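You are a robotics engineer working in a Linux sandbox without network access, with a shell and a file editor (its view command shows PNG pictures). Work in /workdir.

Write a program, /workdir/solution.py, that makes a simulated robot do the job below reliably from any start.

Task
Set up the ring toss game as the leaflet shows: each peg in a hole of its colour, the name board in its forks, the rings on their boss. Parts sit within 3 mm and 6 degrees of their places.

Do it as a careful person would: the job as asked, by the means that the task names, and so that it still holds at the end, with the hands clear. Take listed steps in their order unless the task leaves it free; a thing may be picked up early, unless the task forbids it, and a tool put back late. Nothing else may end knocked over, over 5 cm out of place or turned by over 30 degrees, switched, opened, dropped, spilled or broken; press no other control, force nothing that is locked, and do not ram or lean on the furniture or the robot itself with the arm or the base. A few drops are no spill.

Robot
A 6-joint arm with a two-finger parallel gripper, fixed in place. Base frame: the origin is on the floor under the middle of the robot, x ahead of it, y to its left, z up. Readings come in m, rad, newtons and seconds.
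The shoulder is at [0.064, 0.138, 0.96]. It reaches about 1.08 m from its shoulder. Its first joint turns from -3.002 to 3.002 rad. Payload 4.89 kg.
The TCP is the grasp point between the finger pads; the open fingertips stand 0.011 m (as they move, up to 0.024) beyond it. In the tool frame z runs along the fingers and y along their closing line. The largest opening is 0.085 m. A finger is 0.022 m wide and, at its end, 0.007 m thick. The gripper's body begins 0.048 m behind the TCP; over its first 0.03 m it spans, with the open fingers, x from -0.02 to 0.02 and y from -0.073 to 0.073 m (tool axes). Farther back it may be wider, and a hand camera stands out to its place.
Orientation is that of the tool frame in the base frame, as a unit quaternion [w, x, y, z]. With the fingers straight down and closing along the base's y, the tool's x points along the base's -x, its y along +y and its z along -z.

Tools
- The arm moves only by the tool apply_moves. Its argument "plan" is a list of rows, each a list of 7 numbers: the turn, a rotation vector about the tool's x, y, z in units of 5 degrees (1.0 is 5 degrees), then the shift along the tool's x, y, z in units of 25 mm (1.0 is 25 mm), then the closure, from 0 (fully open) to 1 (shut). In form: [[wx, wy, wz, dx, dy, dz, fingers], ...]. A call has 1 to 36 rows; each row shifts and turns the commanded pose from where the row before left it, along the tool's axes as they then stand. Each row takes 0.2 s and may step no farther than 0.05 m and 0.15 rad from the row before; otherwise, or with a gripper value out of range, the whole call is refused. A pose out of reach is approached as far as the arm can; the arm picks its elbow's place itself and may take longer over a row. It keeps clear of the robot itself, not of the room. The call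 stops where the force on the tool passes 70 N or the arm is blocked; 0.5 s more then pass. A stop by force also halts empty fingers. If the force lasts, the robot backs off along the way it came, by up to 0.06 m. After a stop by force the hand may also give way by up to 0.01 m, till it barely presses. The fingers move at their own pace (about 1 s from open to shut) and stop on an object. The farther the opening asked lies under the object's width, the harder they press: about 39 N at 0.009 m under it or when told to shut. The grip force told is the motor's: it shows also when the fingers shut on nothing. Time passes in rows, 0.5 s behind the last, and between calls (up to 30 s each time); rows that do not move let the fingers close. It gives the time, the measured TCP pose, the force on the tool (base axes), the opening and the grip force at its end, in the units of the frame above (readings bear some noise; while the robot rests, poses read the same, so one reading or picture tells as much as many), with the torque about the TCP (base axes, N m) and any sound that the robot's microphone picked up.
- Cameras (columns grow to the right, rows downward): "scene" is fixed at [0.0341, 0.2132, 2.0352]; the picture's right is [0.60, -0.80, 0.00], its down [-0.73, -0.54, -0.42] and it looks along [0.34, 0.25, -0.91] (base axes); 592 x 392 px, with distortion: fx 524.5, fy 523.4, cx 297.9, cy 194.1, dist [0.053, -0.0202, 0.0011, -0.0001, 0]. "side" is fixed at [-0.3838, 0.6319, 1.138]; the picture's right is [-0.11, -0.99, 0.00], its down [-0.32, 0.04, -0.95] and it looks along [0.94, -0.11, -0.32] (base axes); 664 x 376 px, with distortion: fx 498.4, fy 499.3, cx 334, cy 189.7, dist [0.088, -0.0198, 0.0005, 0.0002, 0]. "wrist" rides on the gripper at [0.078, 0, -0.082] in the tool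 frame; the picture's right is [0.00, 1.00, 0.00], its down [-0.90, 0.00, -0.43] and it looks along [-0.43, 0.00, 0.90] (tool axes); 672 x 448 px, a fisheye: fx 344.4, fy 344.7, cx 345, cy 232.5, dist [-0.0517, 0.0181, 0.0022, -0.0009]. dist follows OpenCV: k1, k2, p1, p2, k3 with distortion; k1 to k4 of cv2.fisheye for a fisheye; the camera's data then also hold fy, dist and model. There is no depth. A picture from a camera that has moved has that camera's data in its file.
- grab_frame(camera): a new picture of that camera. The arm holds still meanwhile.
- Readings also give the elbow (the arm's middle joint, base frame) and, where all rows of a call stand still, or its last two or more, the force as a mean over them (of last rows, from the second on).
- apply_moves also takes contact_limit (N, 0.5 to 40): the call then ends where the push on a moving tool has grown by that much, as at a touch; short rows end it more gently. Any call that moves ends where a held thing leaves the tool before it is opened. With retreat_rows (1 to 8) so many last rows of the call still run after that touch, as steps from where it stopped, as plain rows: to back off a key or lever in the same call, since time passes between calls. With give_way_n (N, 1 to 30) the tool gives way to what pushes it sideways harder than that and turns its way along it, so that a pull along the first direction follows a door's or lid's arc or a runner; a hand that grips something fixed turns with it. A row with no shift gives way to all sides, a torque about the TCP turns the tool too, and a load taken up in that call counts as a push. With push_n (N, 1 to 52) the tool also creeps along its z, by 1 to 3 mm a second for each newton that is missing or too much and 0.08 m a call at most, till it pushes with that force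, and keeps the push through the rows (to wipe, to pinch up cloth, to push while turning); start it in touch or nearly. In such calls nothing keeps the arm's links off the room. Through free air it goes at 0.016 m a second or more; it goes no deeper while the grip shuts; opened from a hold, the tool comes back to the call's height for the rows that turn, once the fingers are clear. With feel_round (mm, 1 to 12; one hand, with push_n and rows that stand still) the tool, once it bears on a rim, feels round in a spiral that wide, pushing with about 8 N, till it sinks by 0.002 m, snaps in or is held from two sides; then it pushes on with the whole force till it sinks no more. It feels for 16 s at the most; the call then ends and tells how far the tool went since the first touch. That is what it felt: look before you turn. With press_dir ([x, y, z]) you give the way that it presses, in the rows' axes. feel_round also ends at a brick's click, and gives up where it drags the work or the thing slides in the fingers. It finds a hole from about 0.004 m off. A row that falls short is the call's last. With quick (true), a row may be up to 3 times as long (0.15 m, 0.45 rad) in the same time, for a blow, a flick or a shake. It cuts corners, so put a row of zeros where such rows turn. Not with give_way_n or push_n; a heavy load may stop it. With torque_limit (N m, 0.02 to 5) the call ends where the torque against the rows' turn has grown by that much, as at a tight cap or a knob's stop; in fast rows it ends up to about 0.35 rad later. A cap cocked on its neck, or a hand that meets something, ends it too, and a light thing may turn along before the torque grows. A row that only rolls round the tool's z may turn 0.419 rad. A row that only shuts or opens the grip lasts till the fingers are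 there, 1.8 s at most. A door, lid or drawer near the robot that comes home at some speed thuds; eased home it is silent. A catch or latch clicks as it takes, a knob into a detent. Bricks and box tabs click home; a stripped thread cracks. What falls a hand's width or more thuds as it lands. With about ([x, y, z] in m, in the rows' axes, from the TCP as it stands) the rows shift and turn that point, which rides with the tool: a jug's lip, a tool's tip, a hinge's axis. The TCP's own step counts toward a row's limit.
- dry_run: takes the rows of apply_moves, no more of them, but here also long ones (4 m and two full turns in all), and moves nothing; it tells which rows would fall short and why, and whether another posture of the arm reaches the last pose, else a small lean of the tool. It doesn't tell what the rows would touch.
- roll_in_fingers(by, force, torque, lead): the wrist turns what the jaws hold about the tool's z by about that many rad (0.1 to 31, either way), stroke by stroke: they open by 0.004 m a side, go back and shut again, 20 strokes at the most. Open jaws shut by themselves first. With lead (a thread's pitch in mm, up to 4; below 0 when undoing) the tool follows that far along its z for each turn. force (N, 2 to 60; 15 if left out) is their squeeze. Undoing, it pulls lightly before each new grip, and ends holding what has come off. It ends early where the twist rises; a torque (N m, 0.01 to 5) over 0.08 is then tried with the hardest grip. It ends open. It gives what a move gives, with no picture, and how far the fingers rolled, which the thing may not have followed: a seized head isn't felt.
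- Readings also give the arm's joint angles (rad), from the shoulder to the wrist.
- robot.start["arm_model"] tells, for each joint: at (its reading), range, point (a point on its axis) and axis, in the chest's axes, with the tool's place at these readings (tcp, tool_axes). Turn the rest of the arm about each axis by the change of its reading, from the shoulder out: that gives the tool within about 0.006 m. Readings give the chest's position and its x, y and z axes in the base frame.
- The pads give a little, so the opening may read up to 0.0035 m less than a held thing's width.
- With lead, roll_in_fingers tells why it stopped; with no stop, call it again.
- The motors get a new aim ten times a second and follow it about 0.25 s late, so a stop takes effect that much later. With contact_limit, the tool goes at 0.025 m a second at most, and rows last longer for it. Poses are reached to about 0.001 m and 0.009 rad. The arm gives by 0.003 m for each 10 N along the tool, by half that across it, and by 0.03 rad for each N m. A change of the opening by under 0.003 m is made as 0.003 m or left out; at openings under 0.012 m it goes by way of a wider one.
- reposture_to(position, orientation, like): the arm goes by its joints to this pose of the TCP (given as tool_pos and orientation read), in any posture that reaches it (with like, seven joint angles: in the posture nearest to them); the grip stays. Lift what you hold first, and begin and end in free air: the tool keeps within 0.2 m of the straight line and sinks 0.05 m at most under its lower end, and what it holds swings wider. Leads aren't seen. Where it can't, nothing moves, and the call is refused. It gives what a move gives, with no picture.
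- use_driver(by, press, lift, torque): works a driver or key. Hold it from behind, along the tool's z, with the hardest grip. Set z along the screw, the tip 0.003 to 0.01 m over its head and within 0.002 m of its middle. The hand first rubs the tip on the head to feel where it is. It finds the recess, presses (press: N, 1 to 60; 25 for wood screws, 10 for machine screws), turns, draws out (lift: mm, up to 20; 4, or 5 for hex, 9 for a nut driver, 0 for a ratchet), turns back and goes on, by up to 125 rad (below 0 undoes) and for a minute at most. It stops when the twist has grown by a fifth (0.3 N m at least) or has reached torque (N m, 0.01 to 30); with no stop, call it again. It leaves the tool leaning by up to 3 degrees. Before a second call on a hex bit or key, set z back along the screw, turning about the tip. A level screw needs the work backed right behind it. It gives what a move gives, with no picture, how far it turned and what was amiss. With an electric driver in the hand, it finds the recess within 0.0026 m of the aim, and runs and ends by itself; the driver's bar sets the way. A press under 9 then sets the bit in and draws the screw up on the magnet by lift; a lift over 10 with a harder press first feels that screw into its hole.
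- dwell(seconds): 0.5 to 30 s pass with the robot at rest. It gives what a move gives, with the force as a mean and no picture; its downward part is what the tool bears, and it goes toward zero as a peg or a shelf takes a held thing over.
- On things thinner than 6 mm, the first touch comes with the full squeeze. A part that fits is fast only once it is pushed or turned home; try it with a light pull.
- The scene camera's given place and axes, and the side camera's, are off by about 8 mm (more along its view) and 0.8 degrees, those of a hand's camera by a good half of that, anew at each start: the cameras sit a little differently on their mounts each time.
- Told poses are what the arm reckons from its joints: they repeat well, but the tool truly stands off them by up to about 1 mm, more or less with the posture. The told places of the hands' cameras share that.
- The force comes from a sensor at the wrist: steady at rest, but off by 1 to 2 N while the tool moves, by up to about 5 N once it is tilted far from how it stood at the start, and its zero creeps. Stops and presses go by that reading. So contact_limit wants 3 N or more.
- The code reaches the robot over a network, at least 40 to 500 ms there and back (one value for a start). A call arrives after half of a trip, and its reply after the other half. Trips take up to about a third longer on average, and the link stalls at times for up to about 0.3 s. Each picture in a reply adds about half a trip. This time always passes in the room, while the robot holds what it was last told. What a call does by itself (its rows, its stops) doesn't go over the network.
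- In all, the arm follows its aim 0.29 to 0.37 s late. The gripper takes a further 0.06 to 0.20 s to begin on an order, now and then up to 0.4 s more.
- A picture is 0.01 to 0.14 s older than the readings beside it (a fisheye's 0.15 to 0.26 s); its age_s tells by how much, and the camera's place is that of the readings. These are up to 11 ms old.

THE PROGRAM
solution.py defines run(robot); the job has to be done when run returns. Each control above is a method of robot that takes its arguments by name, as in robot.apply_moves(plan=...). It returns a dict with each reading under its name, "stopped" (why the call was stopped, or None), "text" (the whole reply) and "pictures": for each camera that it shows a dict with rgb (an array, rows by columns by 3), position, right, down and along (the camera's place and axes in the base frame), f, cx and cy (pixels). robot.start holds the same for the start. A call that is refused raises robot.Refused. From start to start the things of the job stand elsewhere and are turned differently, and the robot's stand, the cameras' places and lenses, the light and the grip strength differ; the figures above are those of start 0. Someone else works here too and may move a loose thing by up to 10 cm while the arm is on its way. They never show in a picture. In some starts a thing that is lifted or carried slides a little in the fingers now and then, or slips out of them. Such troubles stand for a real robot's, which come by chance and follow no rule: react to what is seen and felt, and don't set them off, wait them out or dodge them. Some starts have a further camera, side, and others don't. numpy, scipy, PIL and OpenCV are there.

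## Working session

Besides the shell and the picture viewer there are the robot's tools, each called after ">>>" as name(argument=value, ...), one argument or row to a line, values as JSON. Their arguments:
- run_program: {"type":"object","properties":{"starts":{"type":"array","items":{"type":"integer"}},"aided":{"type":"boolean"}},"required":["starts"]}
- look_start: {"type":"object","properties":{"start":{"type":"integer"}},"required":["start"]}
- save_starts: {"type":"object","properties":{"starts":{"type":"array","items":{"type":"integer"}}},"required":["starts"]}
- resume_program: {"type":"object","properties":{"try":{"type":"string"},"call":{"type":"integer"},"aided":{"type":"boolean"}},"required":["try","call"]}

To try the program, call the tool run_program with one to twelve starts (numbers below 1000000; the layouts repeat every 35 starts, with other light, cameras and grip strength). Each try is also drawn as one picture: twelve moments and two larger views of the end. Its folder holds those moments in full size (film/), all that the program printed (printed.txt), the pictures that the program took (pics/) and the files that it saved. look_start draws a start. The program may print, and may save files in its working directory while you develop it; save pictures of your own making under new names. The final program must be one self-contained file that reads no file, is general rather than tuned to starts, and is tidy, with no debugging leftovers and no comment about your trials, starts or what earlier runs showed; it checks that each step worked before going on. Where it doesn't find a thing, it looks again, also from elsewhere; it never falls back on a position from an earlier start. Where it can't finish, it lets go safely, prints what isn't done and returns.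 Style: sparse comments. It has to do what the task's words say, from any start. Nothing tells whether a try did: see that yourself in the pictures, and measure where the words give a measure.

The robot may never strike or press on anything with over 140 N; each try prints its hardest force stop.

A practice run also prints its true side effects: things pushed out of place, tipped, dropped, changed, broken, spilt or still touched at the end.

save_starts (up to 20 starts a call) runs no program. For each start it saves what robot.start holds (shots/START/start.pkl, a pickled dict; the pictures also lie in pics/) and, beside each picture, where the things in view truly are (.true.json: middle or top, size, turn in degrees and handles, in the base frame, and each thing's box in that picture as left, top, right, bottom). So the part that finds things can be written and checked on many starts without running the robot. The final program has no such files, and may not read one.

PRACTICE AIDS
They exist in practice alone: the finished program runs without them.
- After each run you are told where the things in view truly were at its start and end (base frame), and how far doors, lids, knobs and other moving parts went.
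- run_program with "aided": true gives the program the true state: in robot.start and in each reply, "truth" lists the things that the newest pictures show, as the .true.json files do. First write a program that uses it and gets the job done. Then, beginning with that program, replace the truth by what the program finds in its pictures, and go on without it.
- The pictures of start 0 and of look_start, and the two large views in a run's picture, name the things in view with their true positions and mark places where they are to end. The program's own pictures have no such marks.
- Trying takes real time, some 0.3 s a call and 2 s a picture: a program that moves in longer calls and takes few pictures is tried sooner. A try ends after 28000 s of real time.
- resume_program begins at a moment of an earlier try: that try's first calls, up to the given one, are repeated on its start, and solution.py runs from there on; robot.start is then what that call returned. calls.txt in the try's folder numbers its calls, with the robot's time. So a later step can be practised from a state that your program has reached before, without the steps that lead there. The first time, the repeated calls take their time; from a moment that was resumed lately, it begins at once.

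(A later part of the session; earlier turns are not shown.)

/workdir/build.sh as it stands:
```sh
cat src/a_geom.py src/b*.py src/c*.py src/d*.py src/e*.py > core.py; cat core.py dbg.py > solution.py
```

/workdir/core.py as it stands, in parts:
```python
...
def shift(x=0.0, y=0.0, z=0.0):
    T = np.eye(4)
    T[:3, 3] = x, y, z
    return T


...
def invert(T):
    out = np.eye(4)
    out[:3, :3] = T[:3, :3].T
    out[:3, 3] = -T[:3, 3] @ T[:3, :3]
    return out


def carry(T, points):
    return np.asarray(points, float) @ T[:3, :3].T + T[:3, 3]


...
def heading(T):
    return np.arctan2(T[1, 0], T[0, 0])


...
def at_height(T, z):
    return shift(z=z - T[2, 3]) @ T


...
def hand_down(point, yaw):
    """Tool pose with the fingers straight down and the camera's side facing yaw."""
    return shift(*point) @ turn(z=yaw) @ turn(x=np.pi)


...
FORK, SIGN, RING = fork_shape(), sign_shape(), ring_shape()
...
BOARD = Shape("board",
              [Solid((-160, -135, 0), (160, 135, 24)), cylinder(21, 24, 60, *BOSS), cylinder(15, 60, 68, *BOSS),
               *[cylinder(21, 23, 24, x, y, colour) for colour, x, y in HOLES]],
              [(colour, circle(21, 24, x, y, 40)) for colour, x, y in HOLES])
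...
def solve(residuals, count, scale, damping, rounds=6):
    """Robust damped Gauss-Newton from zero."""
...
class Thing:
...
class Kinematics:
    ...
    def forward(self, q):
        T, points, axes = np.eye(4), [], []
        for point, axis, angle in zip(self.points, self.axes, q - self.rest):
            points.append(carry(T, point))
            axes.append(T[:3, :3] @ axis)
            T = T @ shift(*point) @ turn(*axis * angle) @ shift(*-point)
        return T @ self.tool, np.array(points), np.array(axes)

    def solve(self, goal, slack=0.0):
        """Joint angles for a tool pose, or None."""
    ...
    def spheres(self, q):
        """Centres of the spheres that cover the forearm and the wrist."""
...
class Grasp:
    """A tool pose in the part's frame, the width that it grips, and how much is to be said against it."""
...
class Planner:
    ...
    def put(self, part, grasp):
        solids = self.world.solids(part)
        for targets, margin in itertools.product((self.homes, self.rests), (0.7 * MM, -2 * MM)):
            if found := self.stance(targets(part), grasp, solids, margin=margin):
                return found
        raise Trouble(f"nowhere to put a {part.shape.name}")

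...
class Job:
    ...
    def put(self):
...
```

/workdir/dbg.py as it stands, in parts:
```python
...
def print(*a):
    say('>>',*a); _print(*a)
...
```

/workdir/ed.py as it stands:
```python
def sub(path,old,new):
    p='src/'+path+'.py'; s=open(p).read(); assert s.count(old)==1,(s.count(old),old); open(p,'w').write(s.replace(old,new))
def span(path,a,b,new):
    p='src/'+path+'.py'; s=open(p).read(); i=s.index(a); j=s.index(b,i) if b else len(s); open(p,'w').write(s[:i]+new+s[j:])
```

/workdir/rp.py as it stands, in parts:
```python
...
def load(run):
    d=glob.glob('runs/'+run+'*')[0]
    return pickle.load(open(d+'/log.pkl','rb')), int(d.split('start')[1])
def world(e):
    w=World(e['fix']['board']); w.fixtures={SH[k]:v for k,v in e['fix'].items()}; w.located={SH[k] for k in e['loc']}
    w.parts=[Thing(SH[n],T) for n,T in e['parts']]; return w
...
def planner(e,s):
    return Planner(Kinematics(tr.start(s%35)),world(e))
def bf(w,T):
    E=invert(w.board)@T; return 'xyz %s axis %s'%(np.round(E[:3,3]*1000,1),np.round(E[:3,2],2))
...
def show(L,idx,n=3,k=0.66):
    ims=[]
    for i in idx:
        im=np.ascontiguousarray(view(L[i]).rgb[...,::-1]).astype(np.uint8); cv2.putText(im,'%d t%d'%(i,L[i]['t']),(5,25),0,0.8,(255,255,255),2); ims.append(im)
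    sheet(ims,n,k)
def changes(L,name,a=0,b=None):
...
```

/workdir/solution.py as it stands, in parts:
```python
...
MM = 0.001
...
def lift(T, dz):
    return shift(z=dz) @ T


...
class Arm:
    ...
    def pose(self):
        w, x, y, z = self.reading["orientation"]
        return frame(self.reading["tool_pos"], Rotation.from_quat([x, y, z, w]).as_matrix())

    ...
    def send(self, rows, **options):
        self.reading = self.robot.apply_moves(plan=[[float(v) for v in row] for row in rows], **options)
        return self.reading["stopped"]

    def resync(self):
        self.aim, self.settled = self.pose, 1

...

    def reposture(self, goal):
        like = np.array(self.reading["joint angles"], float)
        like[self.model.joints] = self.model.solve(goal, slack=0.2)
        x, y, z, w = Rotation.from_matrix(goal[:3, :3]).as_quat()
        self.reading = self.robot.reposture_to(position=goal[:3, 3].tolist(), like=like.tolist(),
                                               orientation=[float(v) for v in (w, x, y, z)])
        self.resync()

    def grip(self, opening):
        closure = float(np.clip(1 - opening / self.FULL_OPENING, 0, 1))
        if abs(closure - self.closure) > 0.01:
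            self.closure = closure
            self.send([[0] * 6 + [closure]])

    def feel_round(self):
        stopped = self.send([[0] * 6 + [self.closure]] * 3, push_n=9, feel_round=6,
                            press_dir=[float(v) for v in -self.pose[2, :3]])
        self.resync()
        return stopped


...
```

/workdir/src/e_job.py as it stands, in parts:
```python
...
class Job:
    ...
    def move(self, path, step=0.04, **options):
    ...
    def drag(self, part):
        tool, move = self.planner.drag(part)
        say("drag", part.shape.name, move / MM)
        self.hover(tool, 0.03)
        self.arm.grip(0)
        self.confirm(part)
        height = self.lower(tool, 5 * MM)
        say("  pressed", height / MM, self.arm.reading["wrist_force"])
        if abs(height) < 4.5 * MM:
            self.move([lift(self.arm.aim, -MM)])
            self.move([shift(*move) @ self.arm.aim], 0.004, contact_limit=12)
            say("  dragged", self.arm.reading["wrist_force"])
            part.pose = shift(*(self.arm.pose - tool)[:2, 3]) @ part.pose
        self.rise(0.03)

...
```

```bash
cd /workdir && for s in 18 31 25 17; do echo == $s; cat runs/017_start$s/trace.txt | cut -c1-170 | tail -22; done; tail -5 runs/017_start18/calls.txt | cut -c1-400
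```

```text
== 18
189 #26 put place 0.11 0.01
202 #27   touch place -0.30
237 #32 take name board 8.0 24.0 0.00 0.00 0 0.18
247 #33   confirm 241 0.97
255 #34   confirm 224 0.98
262 #35 put place 0.11 0.11
266 #35 DROPPED at 0.26 [221.2 108.8 125.9]
266 #35 >> Trying again: a name board slipped out of the fingers.
286 #39 search [2 1 3 3 3 3]
309 #41 take name board 8.0 24.0 0.00 0.00 0 0.35
321 #42   confirm 241 0.87
329 #43   confirm 223 0.70
335 #44 put place 0.00 0.11
338 #44 >> Trying again: a name board slipped out of the fingers.
357 #48 search [2 1 3 3 3 3]
387 #52 take name board 60.0 76.0 102.8 13.9 1.11 0.25
401 #53   confirm 267 0.96
410 #54   confirm 404 0.72
416 #55 put slots 90.0 5.5
422 #55 >> Stopping: it found no way there; nothing moved.
447 #55 >> Not done: name board, blue peg, yellow peg, red peg, ring.
447 #55 >> real 462s cpu 46s pics 55
== 31
345 #45 drag name board [99.3 -31.0 0.00]
358 #46   confirm 181 0.94
366 #46   pressed -3.3 [0.30 0.30 4.3]
375 #46   dragged [0.00 1.10 0.80]
422 #54 drag name board [99.3 -30.9 0.00]
433 #55   confirm 182 0.94
442 #55   pressed -3.2 [1.00 0.90 2.00]
450 #55   dragged [-0.90 0.60 0.50]
507 #63 drag name board [95.5 -29.5 0.00]
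521 #64   confirm 183 0.93
529 #64   pressed -2.95 [0.90 0.80 1.80]
537 #64   dragged [0.30 0.50 0.70]
584 #72 drag name board [47.8 4.6 0.00]
595 #73   confirm 238 0.87
603 #73   pressed -5.9 [0.80 0.90 1.50]
624 #77 take name board 60.0 76.0 72.0 18.6 1.61 0.53
637 #78   confirm 243 0.88
646 #79   confirm 289 0.81
653 #80 put slots 90.0 5.8
658 #80 >> Stopping: it found no way there; nothing moved.
684 #80 >> Not done: name board, blue peg, yellow peg, red peg, ring.
684 #80 >> real 701s cpu 63s pics 80
== 25
159 #24   confirm 94 0.85
165 #25   confirm 147 0.57
171 #26 put place 0.04 0.01
182 #27   touch place -0.50
220 #32 take name board 8.0 24.0 0.00 0.00 0 0.17
230 #33   confirm 235 0.75
237 #34   confirm 231 0.81
242 #35 put place 0.21 0.11
246 #35 DROPPED at 0.33 [204.5 106.8 135.7]
246 #35 >> Trying again: a name board slipped out of the fingers.
263 #39 search [2 1 3 3 3 3]
291 #43 take name board 60.0 76.0 111.3 21.4 2.47 0.72
303 #44   confirm 238 0.67
311 #45   confirm 386 0.42
311 #45 >> Trying again: a name board was moved.
330 #49 take name board 60.0 76.0 111.4 21.5 2.47 0.68
336 #50   confirm 251 0.68
344 #51   confirm 440 0.41
350 #52 put slots 90.0 5.5
355 #52 >> Stopping: it found no way there; nothing moved.
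371 #52 >> Not done: name board, blue peg, yellow peg, red peg, ring.
371 #52 >> real 393s cpu 44s pics 52
== 17
241 #35   confirm 148 0.84
246 #36   in hand [0.00 0.00 1.50] 0.00
246 #36 put place 0.02 0.00
255 #37   touch place -1.60
271 #39 take fork 20.0 36.0 0.00 0.00 0 0.01
274 #40   confirm 92 0.90
281 #41   confirm 146 0.76
287 #42 put place 0.04 0.01
299 #43   touch place -0.40
340 #48 take name board 8.0 24.0 0.00 0.00 0 0.18
350 #49   confirm 234 0.98
358 #50   confirm 224 0.95
364 #51 put place 0.11 0.12
370 #51 DROPPED at 0.60 [84.1 112.7 153.3]
370 #51 >> Trying again: a name board slipped out of the fingers.
387 #55 search [2 1 3 3 3 3]
417 #59 take name board 8.0 24.0 12.7 12.7 0 0.18
431 #60   confirm 257 0.98
438 #61   confirm 222 0.94
444 #62 put place 0.05 0.12
453 #63   touch place -0.94
472 #66 >> real 447s cpu 48s pics 66
156 439.9 s apply_moves
157 441.3 s apply_moves
158 442.9 s apply_moves
159 445.3 s apply_moves
160 447.6 s apply_moves
```

View /workdir/runs/017_start18/film.png

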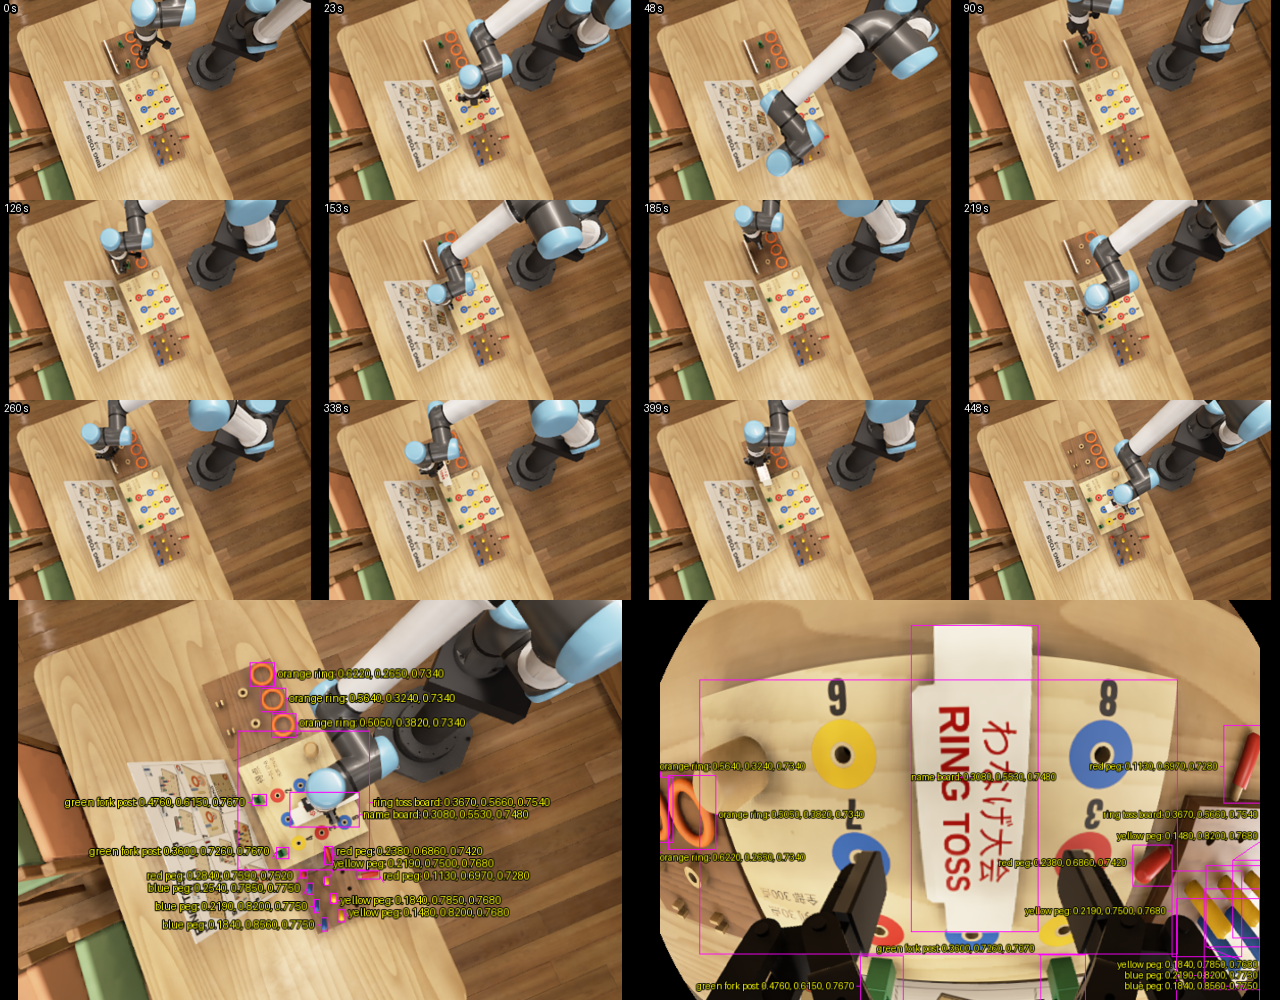

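```bash
cd /workdir && export OMP_NUM_THREADS=1 && cat > t40.py <<'E'
from rp import *
L,s=load('017_start31')
changes(L,'name board'); changes(L,'fork',30)
show(L,[44,45,53,54,62,63,71,72,75,77,78,79],4,0.5)
P=planner(L[-1],s); m=P.model; print(m.range, m.rest)
w=P.world; board=w.board
down = hand_down(carry(board, (-0.035, -0.05, 0.3)), heading(board) - np.pi / 2)
part=Thing(SIGN,np.eye(4)); g=Grasp(L[-1]['held'][1],0.06,0)
st=P.put(part,g); level=at_height(st.tool,down[2,3])@shift(z=-0.08)
a,b=m.solve(down,0.2),m.solve(level,0.2); print(a,b)
for t in np.linspace(0,1,11):
    T=m.forward(a+t*(b-a))[0]; print(bf(w,T), np.round(m.spheres(a+t*(b-a))[:,2].min()-w.table,3))
E
python t40.py
```

```text
0 6 name board [((315, 145, 39), 0)]
1 14 name board [((312, 150, 36), 0)]
7 51 name board [((311, 143, 37), 0)]
36 288 name board [((311, 145, 71), 0)]
37 299 name board [((164, 144, 23), 64)]
73 610 name board [((165, 145, 24), 72)]
79 653 name board [((163, 144, 99), 72)]
30 237 fork [((46, 112, 46), 0), ((-115, 113, 46), 0)]
[[-2.96706  2.96706]
 [-1.65806  1.95477]
 [ 0.03491  2.86234]
 [-1.15192  4.76475]
 [-2.96706  2.96706]
 [-3.05433  3.05433]] [ 0.54576 -0.09983  2.04221  1.94116  1.57202  0.54646]
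[0.93782417 0.37242949 1.4377534  1.81022613 1.57081624 0.20670019] [ 1.09210293  0.43496099  1.74569741  0.60972459 -1.930316   -1.57080033]
xyz [-35. -50. 300.] axis [-0.  0. -1.] 0.442
xyz [-116.7 -109.5  286.8] axis [-0.3  -0.22 -0.93] 0.419
xyz [-189.4 -158.3  305.2] axis [-0.57 -0.38 -0.73] 0.408
xyz [-247.7 -183.8  344.8] axis [-0.78 -0.44 -0.44] 0.408
xyz [-287.4 -179.9  390.9] axis [-0.92 -0.36 -0.14] 0.41
xyz [-305.7 -148.2  428.4] axis [-0.98 -0.15  0.13] 0.398
xyz [-300.7  -97.5  445.3] axis [-0.95  0.14  0.3 ] 0.373
xyz [-272.5  -41.7  435.9] axis [-0.82  0.46  0.35] 0.351
xyz [-222.5    4.   402. ] axis [-0.61  0.74  0.29] 0.331
xyz [-154.8   26.7  352.2] axis [-0.33  0.93  0.16] 0.314
xyz [-75.6  18.3 300. ] axis [-0.  1.  0.] 0.3
```

View /workdir/v/a.png

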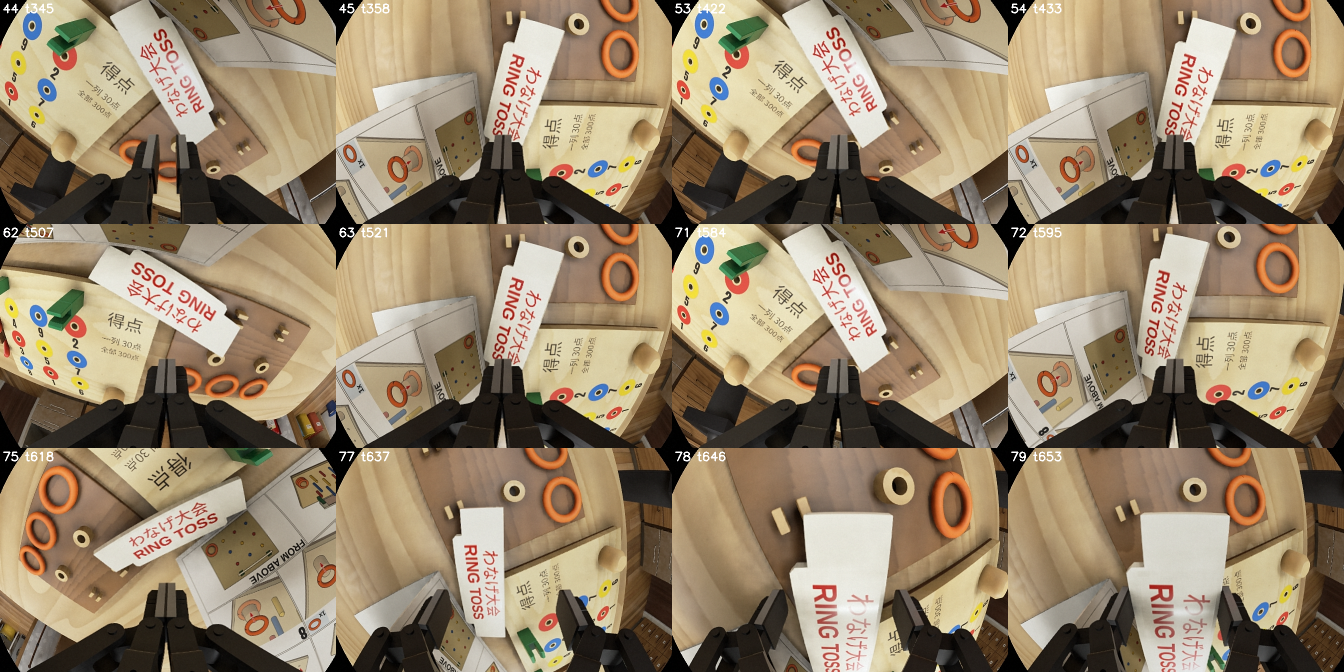

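```bash
cd /workdir && export OMP_NUM_THREADS=1 && cat > e10.py <<'E'
from ed import *
span('c_arm','    def reposture(self, goal):','    def grip(self','''    def reposture(self, goal):
        like = np.array(self.reading["joint angles"], float)
        for q in np.linspace(like[self.model.joints], self.model.solve(goal, slack=0.2), 4)[1:]:
            like[self.model.joints], T = q, self.model.forward(q)[0]
            orientation = np.roll(Rotation.from_matrix(T[:3, :3]).as_quat(), 1)
            self.reading = self.robot.reposture_to(position=T[:3, 3].tolist(), orientation=orientation.tolist(),
                                                   like=like.tolist())
            self.resync()

''')
span('c_arm','    def feel_round(self):',None,'''    def pressing(self, force):
        return {"push_n": force, "press_dir": (-self.pose[2, :3]).tolist()}

    def feel_round(self):
        stopped = self.send([[0] * 6 + [self.closure]] * 3, feel_round=6, **self.pressing(9))
        self.resync()
        return stopped


''')
sub('e_job','''        if abs(height) < 4.5 * MM:
            self.move([lift(self.arm.aim, -MM)])
            self.move([shift(*move) @ self.arm.aim], 0.004, contact_limit=12)
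''','''        if height < 4.5 * MM:
            self.move([self.arm.aim, shift(*move) @ self.arm.aim], 0.003, contact_limit=15, **self.arm.pressing(5))
            self.arm.resync()
''')
E
python e10.py && grep -n "lower(tool, 5" src/e_job.py && sh build.sh && cat drop.py >> solution.py && echo "COLLECT=False" >> solution.py; cat t37.py
```

```text
164:        height = self.lower(tool, 5 * MM)
from t32 import *
for s in (18,25,29,31,33,5,21,17):
    L,_=load('016_start%d'%s); idx=list(range(len(L)-12,len(L)-8)) if s not in(21,17) else [48,49,50]
    P=planner(L[idx[0]],s); w=P.world; t0=time.time()
    if s!=17:
        w.parts=[p for p in w.parts if p.shape is not SIGN]; V=[view(L[i]) for i in idx]
        c=np.array(truth(L,idx)[0]['centre']); T=w.find(V,SIGN,c+(0.03,0,0)); part=Thing(SIGN,T); w.parts.append(part)
    else: part=[p for p in w.of(FORK) if not w.placed(p)][0]
    r=P.pick(part); print(s,bf(w,part.pose),end=' ')
    if r:
        g,st=r; put=P.put(part,g); print('grasp',g.pose[:3,3].round(4),g.width,'open',st.opening,'cost %.1f'%st.cost,'put',put.kind,put.opening,'%.1f'%put.cost,bf(w,put.tool),'%.0fs'%(time.time()-t0))
    else:
        try:
            tool,m=P.drag(part); print('drag',bf(w,tool),(m@w.board[:3,:3]).round(3),'%.0fs'%(time.time()-t0)); part.pose=shift(*m)@part.pose; print('   then',P.pick(part) is not None)
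        except Trouble as e: print(e)
```

>>> run_program(
  starts=[31,25],
  aided=true,
)

```text
start 31: the program ran to its end; ended at 1309 s after 479 calls; force stops 0; side effects: none; picture: runs/018_start31/film.png
truly, at the start (base frame, m): ring toss board middle [0.389, 0.599, 0.754], turned -48.0 degrees; yellow peg middle [0.254, 0.785, 0.768], turned -45.0 degrees; blue peg middle [0.29, 0.82, 0.775], turned -45.0 degrees; red peg middle [0.238, 0.691, 0.746], turned 53.0 degrees; red peg middle [0.282, 0.734, 0.744], turned 112.0 degrees; yellow peg middle [0.219, 0.82, 0.768], turned -45.0 degrees; blue peg middle [0.254, 0.856, 0.775], turned -45.0 degrees; blue peg middle [0.219, 0.891, 0.775], turned -45.0 degrees; red peg middle [0.184, 0.785, 0.76], turned 63.0 degrees; yellow peg middle [0.184, 0.856, 0.768], turned -45.0 degrees; green fork post middle [0.578, 0.487, 0.739], turned -168.0 degrees; green fork post middle [0.686, 0.375, 0.766], turned -45.0 degrees; name board middle [0.703, 0.463, 0.758], turned -45.0 degrees; orange ring middle [0.54, 0.417, 0.734], turned -45.0 degrees; orange ring middle [0.599, 0.359, 0.734], turned -45.0 degrees; orange ring middle [0.658, 0.3, 0.734], turned -45.0 degrees
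truly, at the end (base frame, m): ring toss board middle [0.389, 0.599, 0.754], turned -48.0 degrees; yellow peg middle [0.403, 0.823, 0.77], turned -114.0 degrees; blue peg middle [0.421, 0.958, 0.737], turned 17.0 degrees; red peg middle [0.174, 0.64, 0.728], turned -44.0 degrees; red peg middle [0.288, 0.749, 0.728], turned 113.0 degrees; yellow peg middle [0.423, 0.842, 0.784], turned -78.0 degrees; blue peg middle [0.182, 0.891, 0.733], turned -106.0 degrees; blue peg middle [0.224, 0.923, 0.728], turned -3.0 degrees; red peg middle [0.376, 0.808, 0.786], turned 35.0 degrees; yellow peg middle [0.114, 0.988, 0.728], turned -138.0 degrees; green fork post middle [0.252, 0.785, 0.758], turned -90.0 degrees; green fork post middle [0.423, 0.679, 0.755], turned 87.0 degrees; name board middle [0.703, 0.463, 0.758], turned -45.0 degrees; orange ring middle [0.54, 0.417, 0.734], turned -45.0 degrees; orange ring middle [0.599, 0.359, 0.734], turned -45.0 degrees; orange ring middle [0.658, 0.3, 0.734], turned -45.0 degrees
Trying again: something is in the way of a fork.
Trying again: a fork was moved.
Trying again: something is in the way of a fork.
Trying again: something is in the way of a fork.
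Trying again: something is in the way of a fork.
real 1499s cpu 113s pics 173

start 25: the program ran to its end; ended at 333 s after 135 calls; force stops 0; side effects: none; picture: runs/018_start25/film.png
truly, at the start (base frame, m): ring toss board middle [0.319, 0.592, 0.754], turned -40.0 degrees; yellow peg middle [0.184, 0.785, 0.768], turned -45.0 degrees; blue peg middle [0.219, 0.82, 0.775], turned -45.0 degrees; red peg middle [0.05, 0.891, 0.728], turned -128.0 degrees; red peg middle [0.113, 0.785, 0.76], turned -45.0 degrees; yellow peg middle [0.148, 0.82, 0.768], turned -45.0 degrees; blue peg middle [0.184, 0.856, 0.775], turned -45.0 degrees; blue peg middle [0.148, 0.891, 0.775], turned -45.0 degrees; red peg middle [0.022, 0.787, 0.728], turned -55.0 degrees; yellow peg middle [0.113, 0.856, 0.768], turned -45.0 degrees; green fork post middle [0.454, 0.343, 0.757], turned 137.0 degrees; green fork post middle [0.615, 0.375, 0.766], turned -45.0 degrees; name board middle [0.633, 0.463, 0.758], turned -45.0 degrees; orange ring middle [0.47, 0.417, 0.734], turned -45.0 degrees; orange ring middle [0.528, 0.359, 0.734], turned -45.0 degrees; orange ring middle [0.587, 0.3, 0.734], turned -45.0 degrees
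truly, at the end (base frame, m): ring toss board middle [0.319, 0.592, 0.754], turned -40.0 degrees; yellow peg middle [0.184, 0.785, 0.768], turned -45.0 degrees; blue peg middle [0.219, 0.82, 0.775], turned -45.0 degrees; red peg middle [0.05, 0.891, 0.728], turned -128.0 degrees; red peg middle [0.113, 0.785, 0.76], turned -45.0 degrees; yellow peg middle [0.148, 0.82, 0.768], turned -45.0 degrees; blue peg middle [0.184, 0.856, 0.775], turned -45.0 degrees; blue peg middle [0.148, 0.891, 0.775], turned -45.0 degrees; red peg middle [0.022, 0.787, 0.728], turned -55.0 degrees; yellow peg middle [0.113, 0.856, 0.768], turned -45.0 degrees; green fork post middle [0.425, 0.649, 0.767], turned 140.0 degrees; green fork post middle [0.303, 0.751, 0.767], turned -40.0 degrees; name board middle [0.365, 0.699, 0.798], turned -40.0 degrees; orange ring middle [0.47, 0.417, 0.734], turned -45.0 degrees; orange ring middle [0.528, 0.359, 0.734], turned -45.0 degrees; orange ring middle [0.587, 0.3, 0.734], turned -45.0 degrees
Trying again: a name board slipped out of the fingers.
real 350s cpu 38s pics 50
```

```bash
cd /workdir && cut -c1-190 runs/018_start31/trace.txt | head -90
```

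```text
37 #7 calibration 6 0.33 [3.9 2.32 4.5] [388.6 599.1 721.1]
99 #15 survey [2 1 3 3 3 3] [leaflet tray rack]
116 #17 take fork 20.0 36.0 0.00 0.00 0 0.00
124 #18   confirm 104 0.93
131 #19   confirm 155 0.78
137 #20 put rack 0.11 1.20
152 #21   touch rack 13.9
159 #22   felt -0.20 [-0.09 -0.92]  it sank and bears again, or is held from t
173 #24 take fork 20.0 36.0 0.00 0.00 0 0.00
179 #25   confirm 97 0.92
186 #26   confirm 154 0.89
192 #27 put rack 0.16 1.20
203 #28   touch rack -0.10
217 #30 take fork 20.0 36.0 0.00 0.00 0 0.00
222 #31   confirm 97 0.92
230 #32   confirm 154 0.75
236 #33 put rack 0.24 1.20
246 #34   touch rack -0.10
263 #36 take fork 20.0 36.0 0.00 0.00 0 0.00
266 #37   confirm 98 0.88
274 #38   confirm 156 0.83
280 #39 put rack 0.00 1.20
290 #40   touch rack 1.70
315 #44 take fork 20.0 36.0 90.0 45.0 0.40 0.97
325 #45   confirm 120 0.81
334 #46   confirm 157 0.89
340 #47 put rack 45.0 1.83
355 #48   touch rack 13.5
362 #49   felt -0.61 [-0.45 -2.26]  it sank and bears again, or is held from t
377 #51 take fork 20.0 36.0 0.00 45.0 0.40 0.67
413 #52   confirm 74 0.70
420 #53   confirm 122 0.65
427 #54 put rest 45.2 2.28
448 #55   touch rest 2.93
506 #63 search [2 1 1 2 2 3]
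536 #67 search [2 1 1 3 2 3]
562 #71 search [2 1 1 3 2 3]
585 #75 search [2 1 1 3 2 3]
604 #79 search [2 1 1 3 2 3]
626 #83 search [2 1 1 3 2 3]
658 #87 search [2 1 1 3 2 3]
674 #90 search [2 1 1 3 2 3]
697 #94 search [2 1 1 3 2 3]
722 #98 search [2 1 1 3 2 3]
747 #102 search [2 1 1 3 2 3]
772 #106 search [2 1 1 3 2 3]
794 #110 search [2 1 1 3 2 3]
824 #114 take fork 20.0 36.0 7.4 7.4 0 0.12
832 #115   confirm 103 0.92
839 #116   confirm 155 0.78
845 #117 put place 0.07 0.01
859 #118   touch place 28.3
862 #119 put place 0.07 0.01
874 #120   touch place 31.9
874 #121 >> Trying again: something is in the way of a fork.
907 #125 take fork 20.0 36.0 0.41 0.41 0 0.01
916 #126   confirm 101 0.19
916 #126 >> Trying again: a fork was moved.
927 #128 take fork 20.0 36.0 0.41 0.41 0 0.01
931 #129   confirm 104 0.18
938 #130   confirm 157 0.21
944 #131 put place 0.11 0.01
956 #132   touch place 36.8
956 #133 >> Trying again: something is in the way of a fork.
1027 #143 take fork 20.0 36.0 90.0 45.0 0.40 1.00
1037 #144   confirm 122 0.88
1045 #145   confirm 120 0.53
1052 #146 put rack 45.0 1.85
1068 #147   touch rack -7.0
1102 #151 take fork 20.0 36.0 99.2 5.8 3 0.29
1111 #152   confirm 60 0.82
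1117 #153   confirm 81 0.71
1125 #154 put rest 15.3 0.80
1139 #155   touch rest 3.8
1163 #159 take fork 20.0 36.0 90.0 45.0 0.50 0.97
1171 #160   confirm 130 0.87
1179 #161   confirm 172 0.85
1186 #162 put place 45.2 0.64
1192 #163   in hand [-1.05 0.00 -1.07] 0.00
1200 #163   touch place 41.7
1200 #164 >> Trying again: something is in the way of a fork.
1247 #168 take fork 20.0 36.0 90.0 45.0 0.50 0.97
1256 #169   confirm 130 0.88
1264 #170   confirm 175 0.89
1271 #171 put place 45.0 0.63
1277 #172   in hand [-1.05 0.00 -1.07] 0.00
1285 #172   touch place 40.9
1285 #173 >> Trying again: something is in the way of a fork.
1309 #173 >> real 1499s cpu 113s pics 173
```

View /workdir/runs/018_start31/film.png

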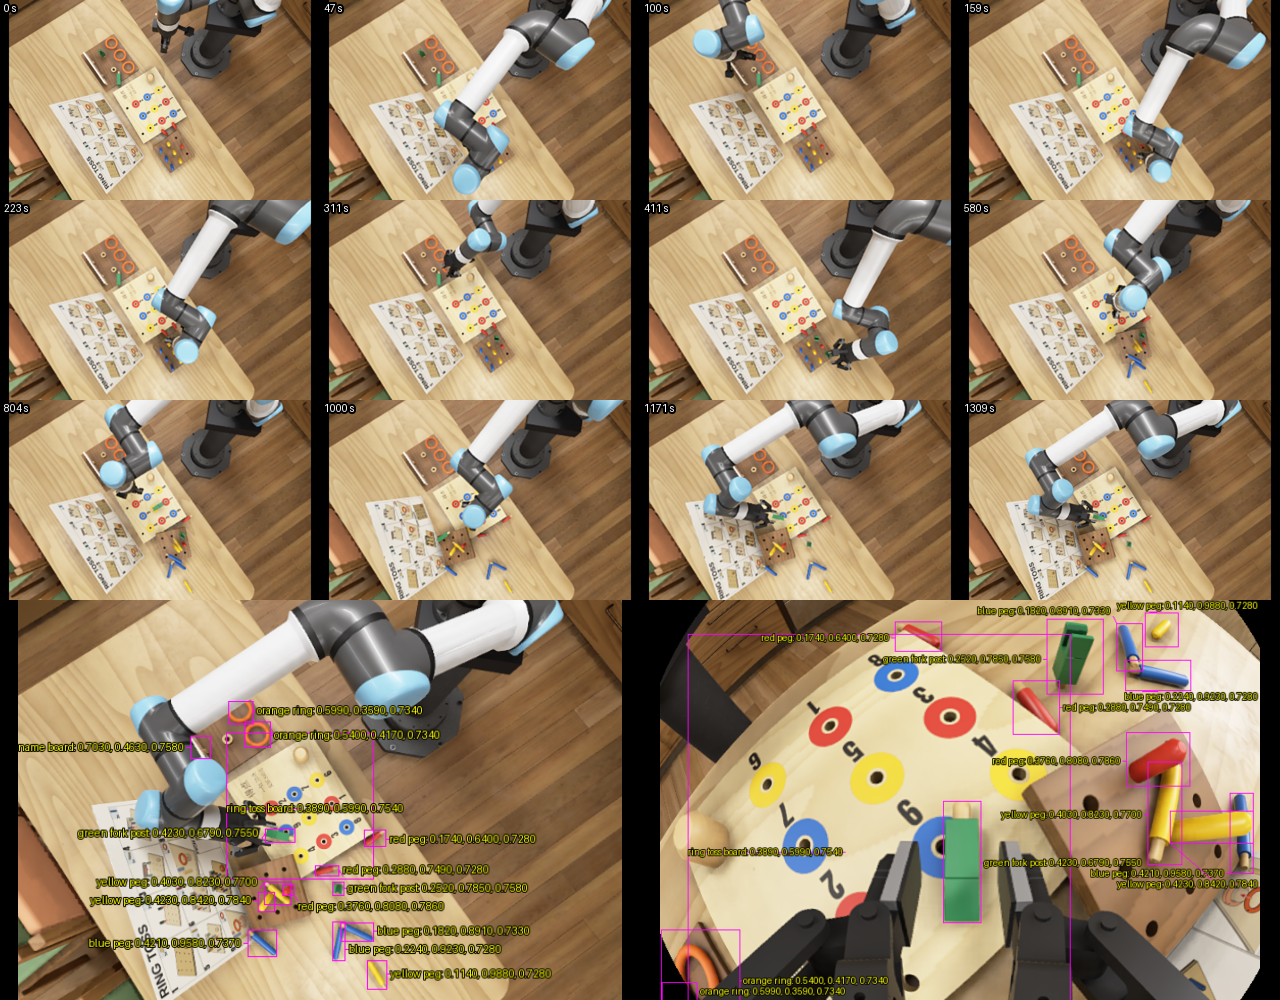

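```bash
cd /workdir && export OMP_NUM_THREADS=1 && cat > t41.py <<'E'
from rp import *
L,s=load('018_start31')
for i in (8,11,12,15,16,17,20,30,44,51,54,55,56):
    e=L[i]; w=world(e)
    print(i,e['loc'],[(k.name,bf(w,T)[:28],round(np.degrees(heading(invert(w.board)@T)),1)) for k,T in w.fixtures.items() if k is not BOARD])
    print('    ',[(p.shape.name,bf(w,p.pose)) for p in w.parts if p.shape in(SIGN,FORK)])
show(L,[7,8,9,10,11,12,13,14,51,52,53,54],4,0.5)
E
python t41.py; sed -n '1,400p' runs/018_start31/calls.txt | awk '$2>405 && $2<450' | cut -c1-100
```

```text
8 [] [('leaflet', 'xyz [ -0.7 175.8   0.8] axis', np.float64(0.1))]
     []
11 ['leaflet', 'rack'] [('leaflet', 'xyz [ -9.8 178.6   5.7] axis', np.float64(2.3)), ('rack', 'xyz [-278.    20.7    0. ] a', np.float64(3.0))]
     [('name board', 'xyz [-36.1 135.   20.5] axis [ 0.   -0.99 -0.15]')]
12 ['leaflet', 'rack'] [('leaflet', 'xyz [ -9.8 178.6   5.7] axis', np.float64(2.3)), ('rack', 'xyz [-278.    20.7    0. ] a', np.float64(3.0))]
     [('name board', 'xyz [-36.1 135.   20.5] axis [ 0.   -0.99 -0.15]')]
15 ['leaflet', 'tray', 'rack'] [('leaflet', 'xyz [ -9.8 178.6   5.7] axis', np.float64(2.3)), ('rack', 'xyz [-278.    20.7    0. ] a', np.float64(3.0)), ('tray', 'xyz [313.8  67.    0. ] axis', np.float64(3.1))]
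     [('name board', 'xyz [-36.1 135.   20.5] axis [ 0.   -0.99 -0.15]'), ('fork', 'xyz [365.1  71.6   8. ] axis [0. 0. 1.]'), ('fork', 'xyz [242.   48.3  19. ] axis [-0.87  0.5   0.  ]')]
16 ['leaflet', 'tray', 'rack'] [('leaflet', 'xyz [ -9.8 178.6   5.7] axis', np.float64(2.3)), ('rack', 'xyz [-278.    20.7    0. ] a', np.float64(3.0)), ('tray', 'xyz [313.8  67.    0. ] axis', np.float64(3.1))]
     [('name board', 'xyz [-36.1 135.   20.5] axis [ 0.   -0.99 -0.15]'), ('fork', 'xyz [365.1  71.6   8. ] axis [0. 0. 1.]'), ('fork', 'xyz [242.   48.3  19. ] axis [-0.87  0.5   0.  ]')]
17 ['leaflet', 'tray', 'rack'] [('leaflet', 'xyz [ -9.8 178.6   5.7] axis', np.float64(2.3)), ('rack', 'xyz [-278.    20.7    0. ] a', np.float64(3.0)), ('tray', 'xyz [313.8  67.    0. ] axis', np.float64(3.1))]
     [('name board', 'xyz [-36.1 135.   20.5] axis [ 0.   -0.99 -0.15]'), ('fork', 'xyz [364.7  71.5   8. ] axis [0. 0. 1.]'), ('fork', 'xyz [242.   48.3  19. ] axis [-0.87  0.5   0.  ]')]
20 ['leaflet', 'tray', 'rack'] [('leaflet', 'xyz [ -9.8 178.6   5.7] axis', np.float64(2.3)), ('rack', 'xyz [-278.    20.7    0. ] a', np.float64(3.0)), ('tray', 'xyz [313.8  67.    0. ] axis', np.float64(3.1))]
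     [('name board', 'xyz [-36.1 135.   20.5] axis [ 0.   -0.99 -0.15]'), ('fork', 'xyz [242.   48.3  19. ] axis [-0.87  0.5   0.  ]')]
30 ['leaflet', 'tray', 'rack'] [('leaflet', 'xyz [ -9.8 178.6   5.7] axis', np.float64(2.3)), ('rack', 'xyz [-278.    20.7    0. ] a', np.float64(3.0)), ('tray', 'xyz [313.8  67.    0. ] axis', np.float64(3.1))]
     [('name board', 'xyz [-36.1 135.   20.5] axis [ 0.   -0.99 -0.15]'), ('fork', 'xyz [242.   48.3  19. ] axis [-0.87  0.5   0.  ]'), ('fork', 'xyz [-225.4  -26.4    8. ] axis [0. 0. 1.]')]
44 ['leaflet', 'tray', 'rack'] [('leaflet', 'xyz [ -9.8 178.6   5.7] axis', np.float64(2.3)), ('rack', 'xyz [-278.    20.7    0. ] a', np.float64(3.0)), ('tray', 'xyz [313.8  67.    0. ] axis', np.float64(3.1))]
     [('name board', 'xyz [-36.1 135.   20.5] axis [ 0.   -0.99 -0.15]'), ('fork', 'xyz [241.8  47.7  19. ] axis [-0.86  0.51  0.  ]'), ('fork', 'xyz [-225.5  -26.6    8. ] axis [0. 0. 1.]')]
51 ['leaflet', 'tray', 'rack'] [('leaflet', 'xyz [ -9.8 178.6   5.7] axis', np.float64(2.3)), ('rack', 'xyz [-278.    20.7    0. ] a', np.float64(3.0)), ('tray', 'xyz [313.8  67.    0. ] axis', np.float64(3.1))]
     [('name board', 'xyz [-36.1 135.   20.5] axis [ 0.   -0.99 -0.15]'), ('fork', 'xyz [-225.5  -26.6    8. ] axis [0. 0. 1.]'), ('fork', 'xyz [-324.1  -32.7    8. ] axis [0. 0. 1.]')]
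54 ['leaflet', 'tray', 'rack'] [('leaflet', 'xyz [ -9.8 178.6   5.7] axis', np.float64(2.3)), ('rack', 'xyz [-278.    20.7    0. ] a', np.float64(3.0)), ('tray', 'xyz [313.8  67.    0. ] axis', np.float64(3.1))]
     [('name board', 'xyz [-36.1 135.   20.5] axis [ 0.   -0.99 -0.15]'), ('fork', 'xyz [-225.5  -26.6    8. ] axis [0. 0. 1.]')]
55 ['leaflet', 'tray', 'rack'] [('leaflet', 'xyz [ -9.8 178.6   5.7] axis', np.float64(2.3)), ('rack', 'xyz [-278.    20.7    0. ] a', np.float64(3.0)), ('tray', 'xyz [313.8  67.    0. ] axis', np.float64(3.1))]
     [('name board', 'xyz [-36.1 135.   20.5] axis [ 0.   -0.99 -0.15]'), ('fork', 'xyz [-225.5  -26.6    8. ] axis [0. 0. 1.]'), ('fork', 'xyz [-35.   10.8  34. ] axis [-0. -1.  0.]')]
56 ['leaflet', 'tray', 'rack'] [('leaflet', 'xyz [ -9.8 178.6   5.7] axis', np.float64(2.3)), ('rack', 'xyz [-278.    20.7    0. ] a', np.float64(3.0)), ('tray', 'xyz [313.8  67.    0. ] axis', np.float64(3.1))]
     [('name board', 'xyz [-36.1 135.   20.5] axis [ 0.   -0.99 -0.15]'), ('fork', 'xyz [-225.5  -26.6    8. ] axis [0. 0. 1.]'), ('fork', 'xyz [-35.   10.8  34. ] axis [-0. -1.  0.]')]
148 411.1 s apply_moves
149 413.5 s apply_moves
150 413.9 s grab_frame
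151 415.7 s apply_moves
152 420.9 s apply_moves
153 421.2 s grab_frame
154 423.1 s apply_moves
155 425.4 s apply_moves
156 427.0 s apply_moves
157 427.4 s grab_frame
158 437.5 s apply_moves
159 440.9 s apply_moves
160 441.3 s grab_frame
161 443.3 s apply_moves
162 447.4 s apply_moves
163 448.8 s apply_moves
```

View /workdir/v/a.png

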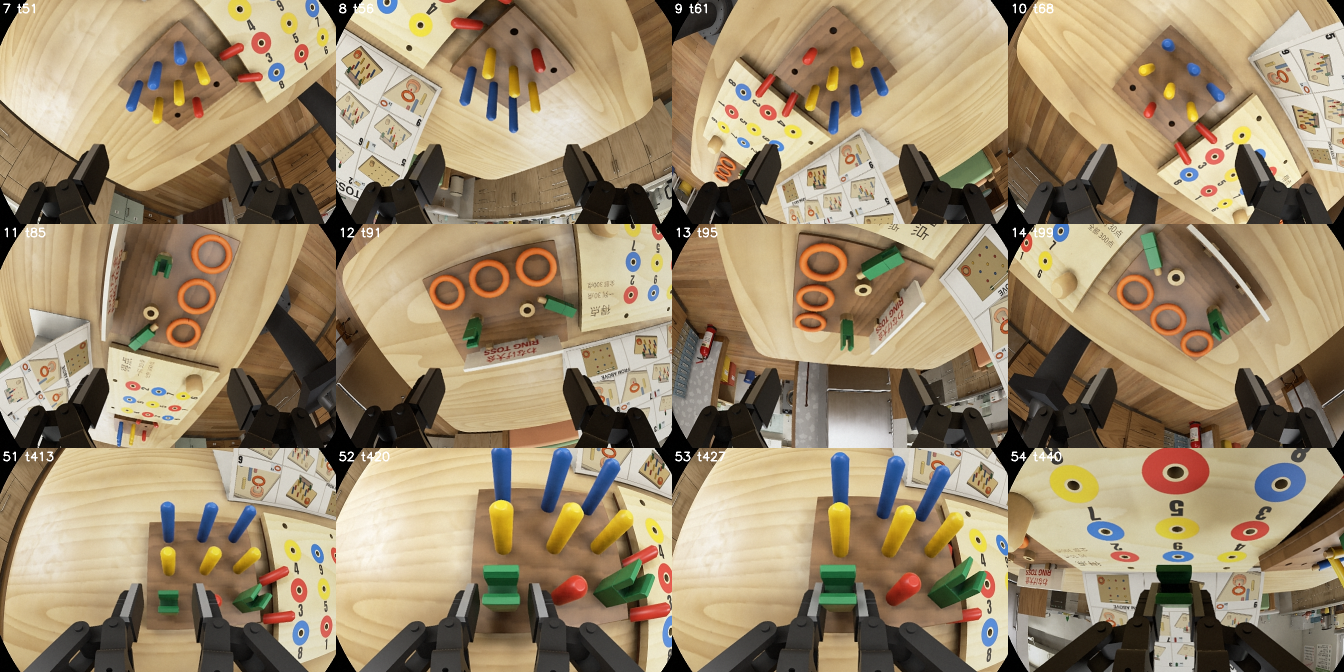

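```bash
cd /workdir && export OMP_NUM_THREADS=1 && ls runs | wc -l && ls runs/*/log.pkl | tr '\n' ' ' && cat t36.py && cat t32.py | head -30
```

```text
52
runs/003_start0/log.pkl runs/006_start1/log.pkl runs/006_start21/log.pkl runs/006_start27/log.pkl runs/006_start31/log.pkl runs/006_start34/log.pkl runs/006_start8/log.pkl runs/007_start1/log.pkl runs/010_start1/log.pkl runs/011_start0/log.pkl runs/011_start1/log.pkl runs/012_start0/log.pkl runs/012_start1/log.pkl runs/013_start13/log.pkl runs/013_start15/log.pkl runs/013_start20/log.pkl runs/013_start22/log.pkl runs/013_start27/log.pkl runs/013_start34/log.pkl runs/013_start4/log.pkl runs/013_start9/log.pkl runs/014_start10/log.pkl runs/014_start13/log.pkl runs/014_start14/log.pkl runs/014_start2/log.pkl runs/014_start20/log.pkl runs/014_start3/log.pkl runs/014_start4/log.pkl runs/014_start8/log.pkl runs/016_start17/log.pkl runs/016_start18/log.pkl runs/016_start21/log.pkl runs/016_start25/log.pkl runs/016_start29/log.pkl runs/016_start31/log.pkl runs/016_start33/log.pkl runs/016_start5/log.pkl runs/017_start17/log.pkl runs/017_start18/log.pkl runs/017_start25/log.pkl runs/017_start29/log.pkl runs/017_start31/log.pkl runs/017_start5/log.pkl runs/018_start25/log.pkl runs/018_start31/log.pkl from t32 import *
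def allcases():
    if sys.argv[1]=='drop': yield from cases(); return
    for d in sorted(glob.glob('runs/01[234]*'))[int(sys.argv[1])::2]:
        L,s=load(d[5:]); k=[i for i,e in enumerate(L) if e['held'] and e['held'][0]=='name board']
        yield s,L,[11,12,13,14]
        if k: 
            yield s,L,[k[0]-3,k[0]-2]; yield s,L,[k[-1]+1,k[-1]+2,k[-1]+3]; yield s,L,list(range(len(L)-4,len(L)))
for s,L,idx in allcases():
    t=truth(L,idx)
    if len(t)<2: continue
    x=t[-1]; c=np.array(x['centre']); w=world(L[min(idx[-1]+1,len(L)-1)]); w.parts=[p for p in w.parts if p.shape is not SIGN]
    V=[view(L[i]) for i in idx]; oth=w.solids(); t0=time.time()
    if len(views_of(V,c))<2: continue
    g=shift(*c[:2]+(0.03,-0.01),w.table+0.03)@turn(z=heading(w.board)+0.05)
    V=views_of(V,c); T=best_sign(V,g,w.table,oth); ex,b=agreement(V,SIGN,T,oth)
    print(s,idx[0],len(V),'true t%d y%d'%(x['tilt'],x['yaw']),'| %s y%.1f t%.1f'%(((carry(invert(w.board),carry(T,(0,0,.03)))-carry(invert(w.board),c))*1000).round(1),np.degrees(wrap(heading(T),np.pi)),np.degrees(lean(T))),backed_by(V,SIGN,T,oth),'%.2f'%(b.sum()/ex.sum()),'%.2f'%border_contrast(V,aspect(SIGN,T,T[:3,3]+UP).face,'white',T[None])[0],'%.1fs'%(time.time()-t0),flush=True)
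from rp import *
import time
def cases():
    for s in (18,25,29,31,33,5):
        L,_=load('016_start%d'%s); n=len(L)
        for a in (n-12,n-8,n-4): yield s,L,list(range(a,a+4))
    L,_=load('016_start21')
    for idx in ([37,38,39],[40,41],[48,49,50]): yield 21,L,idx
def truth(L,idx):
    return [x for i in idx for x in L[i]['truth'] if x['name']=='name board']
if __name__=='__main__':
  for s,L,idx in cases():
    t=truth(L,idx)
    if len(t)<2: continue
    x=t[-1]; c=np.array(x['centre']); w=world(L[idx[0]]); w.parts=[p for p in w.parts if p.shape is not SIGN]
    V=[view(L[i]) for i in idx]; oth=w.solids(); t0=time.time()
    spot=np.mean([v.eye+v.pose[:3,2]*0.28 for v in V],0); spot[2]=w.table
    G=list(itertools.islice(guesses(V,SIGN,spot,oth),3))
    print(s,idx[0],len(views_of(V,c)),'true',(carry(invert(w.board),c)*1000).round(),x['tilt'],x['yaw'],'|',[((carry(invert(w.board),carry(g,SIGN.core[0]))*1000).round().tolist(),round(np.degrees(wrap(heading(g),np.pi))),round(np.degrees(lean(g)))) for g in G],'%.1fs'%(time.time()-t0))
```

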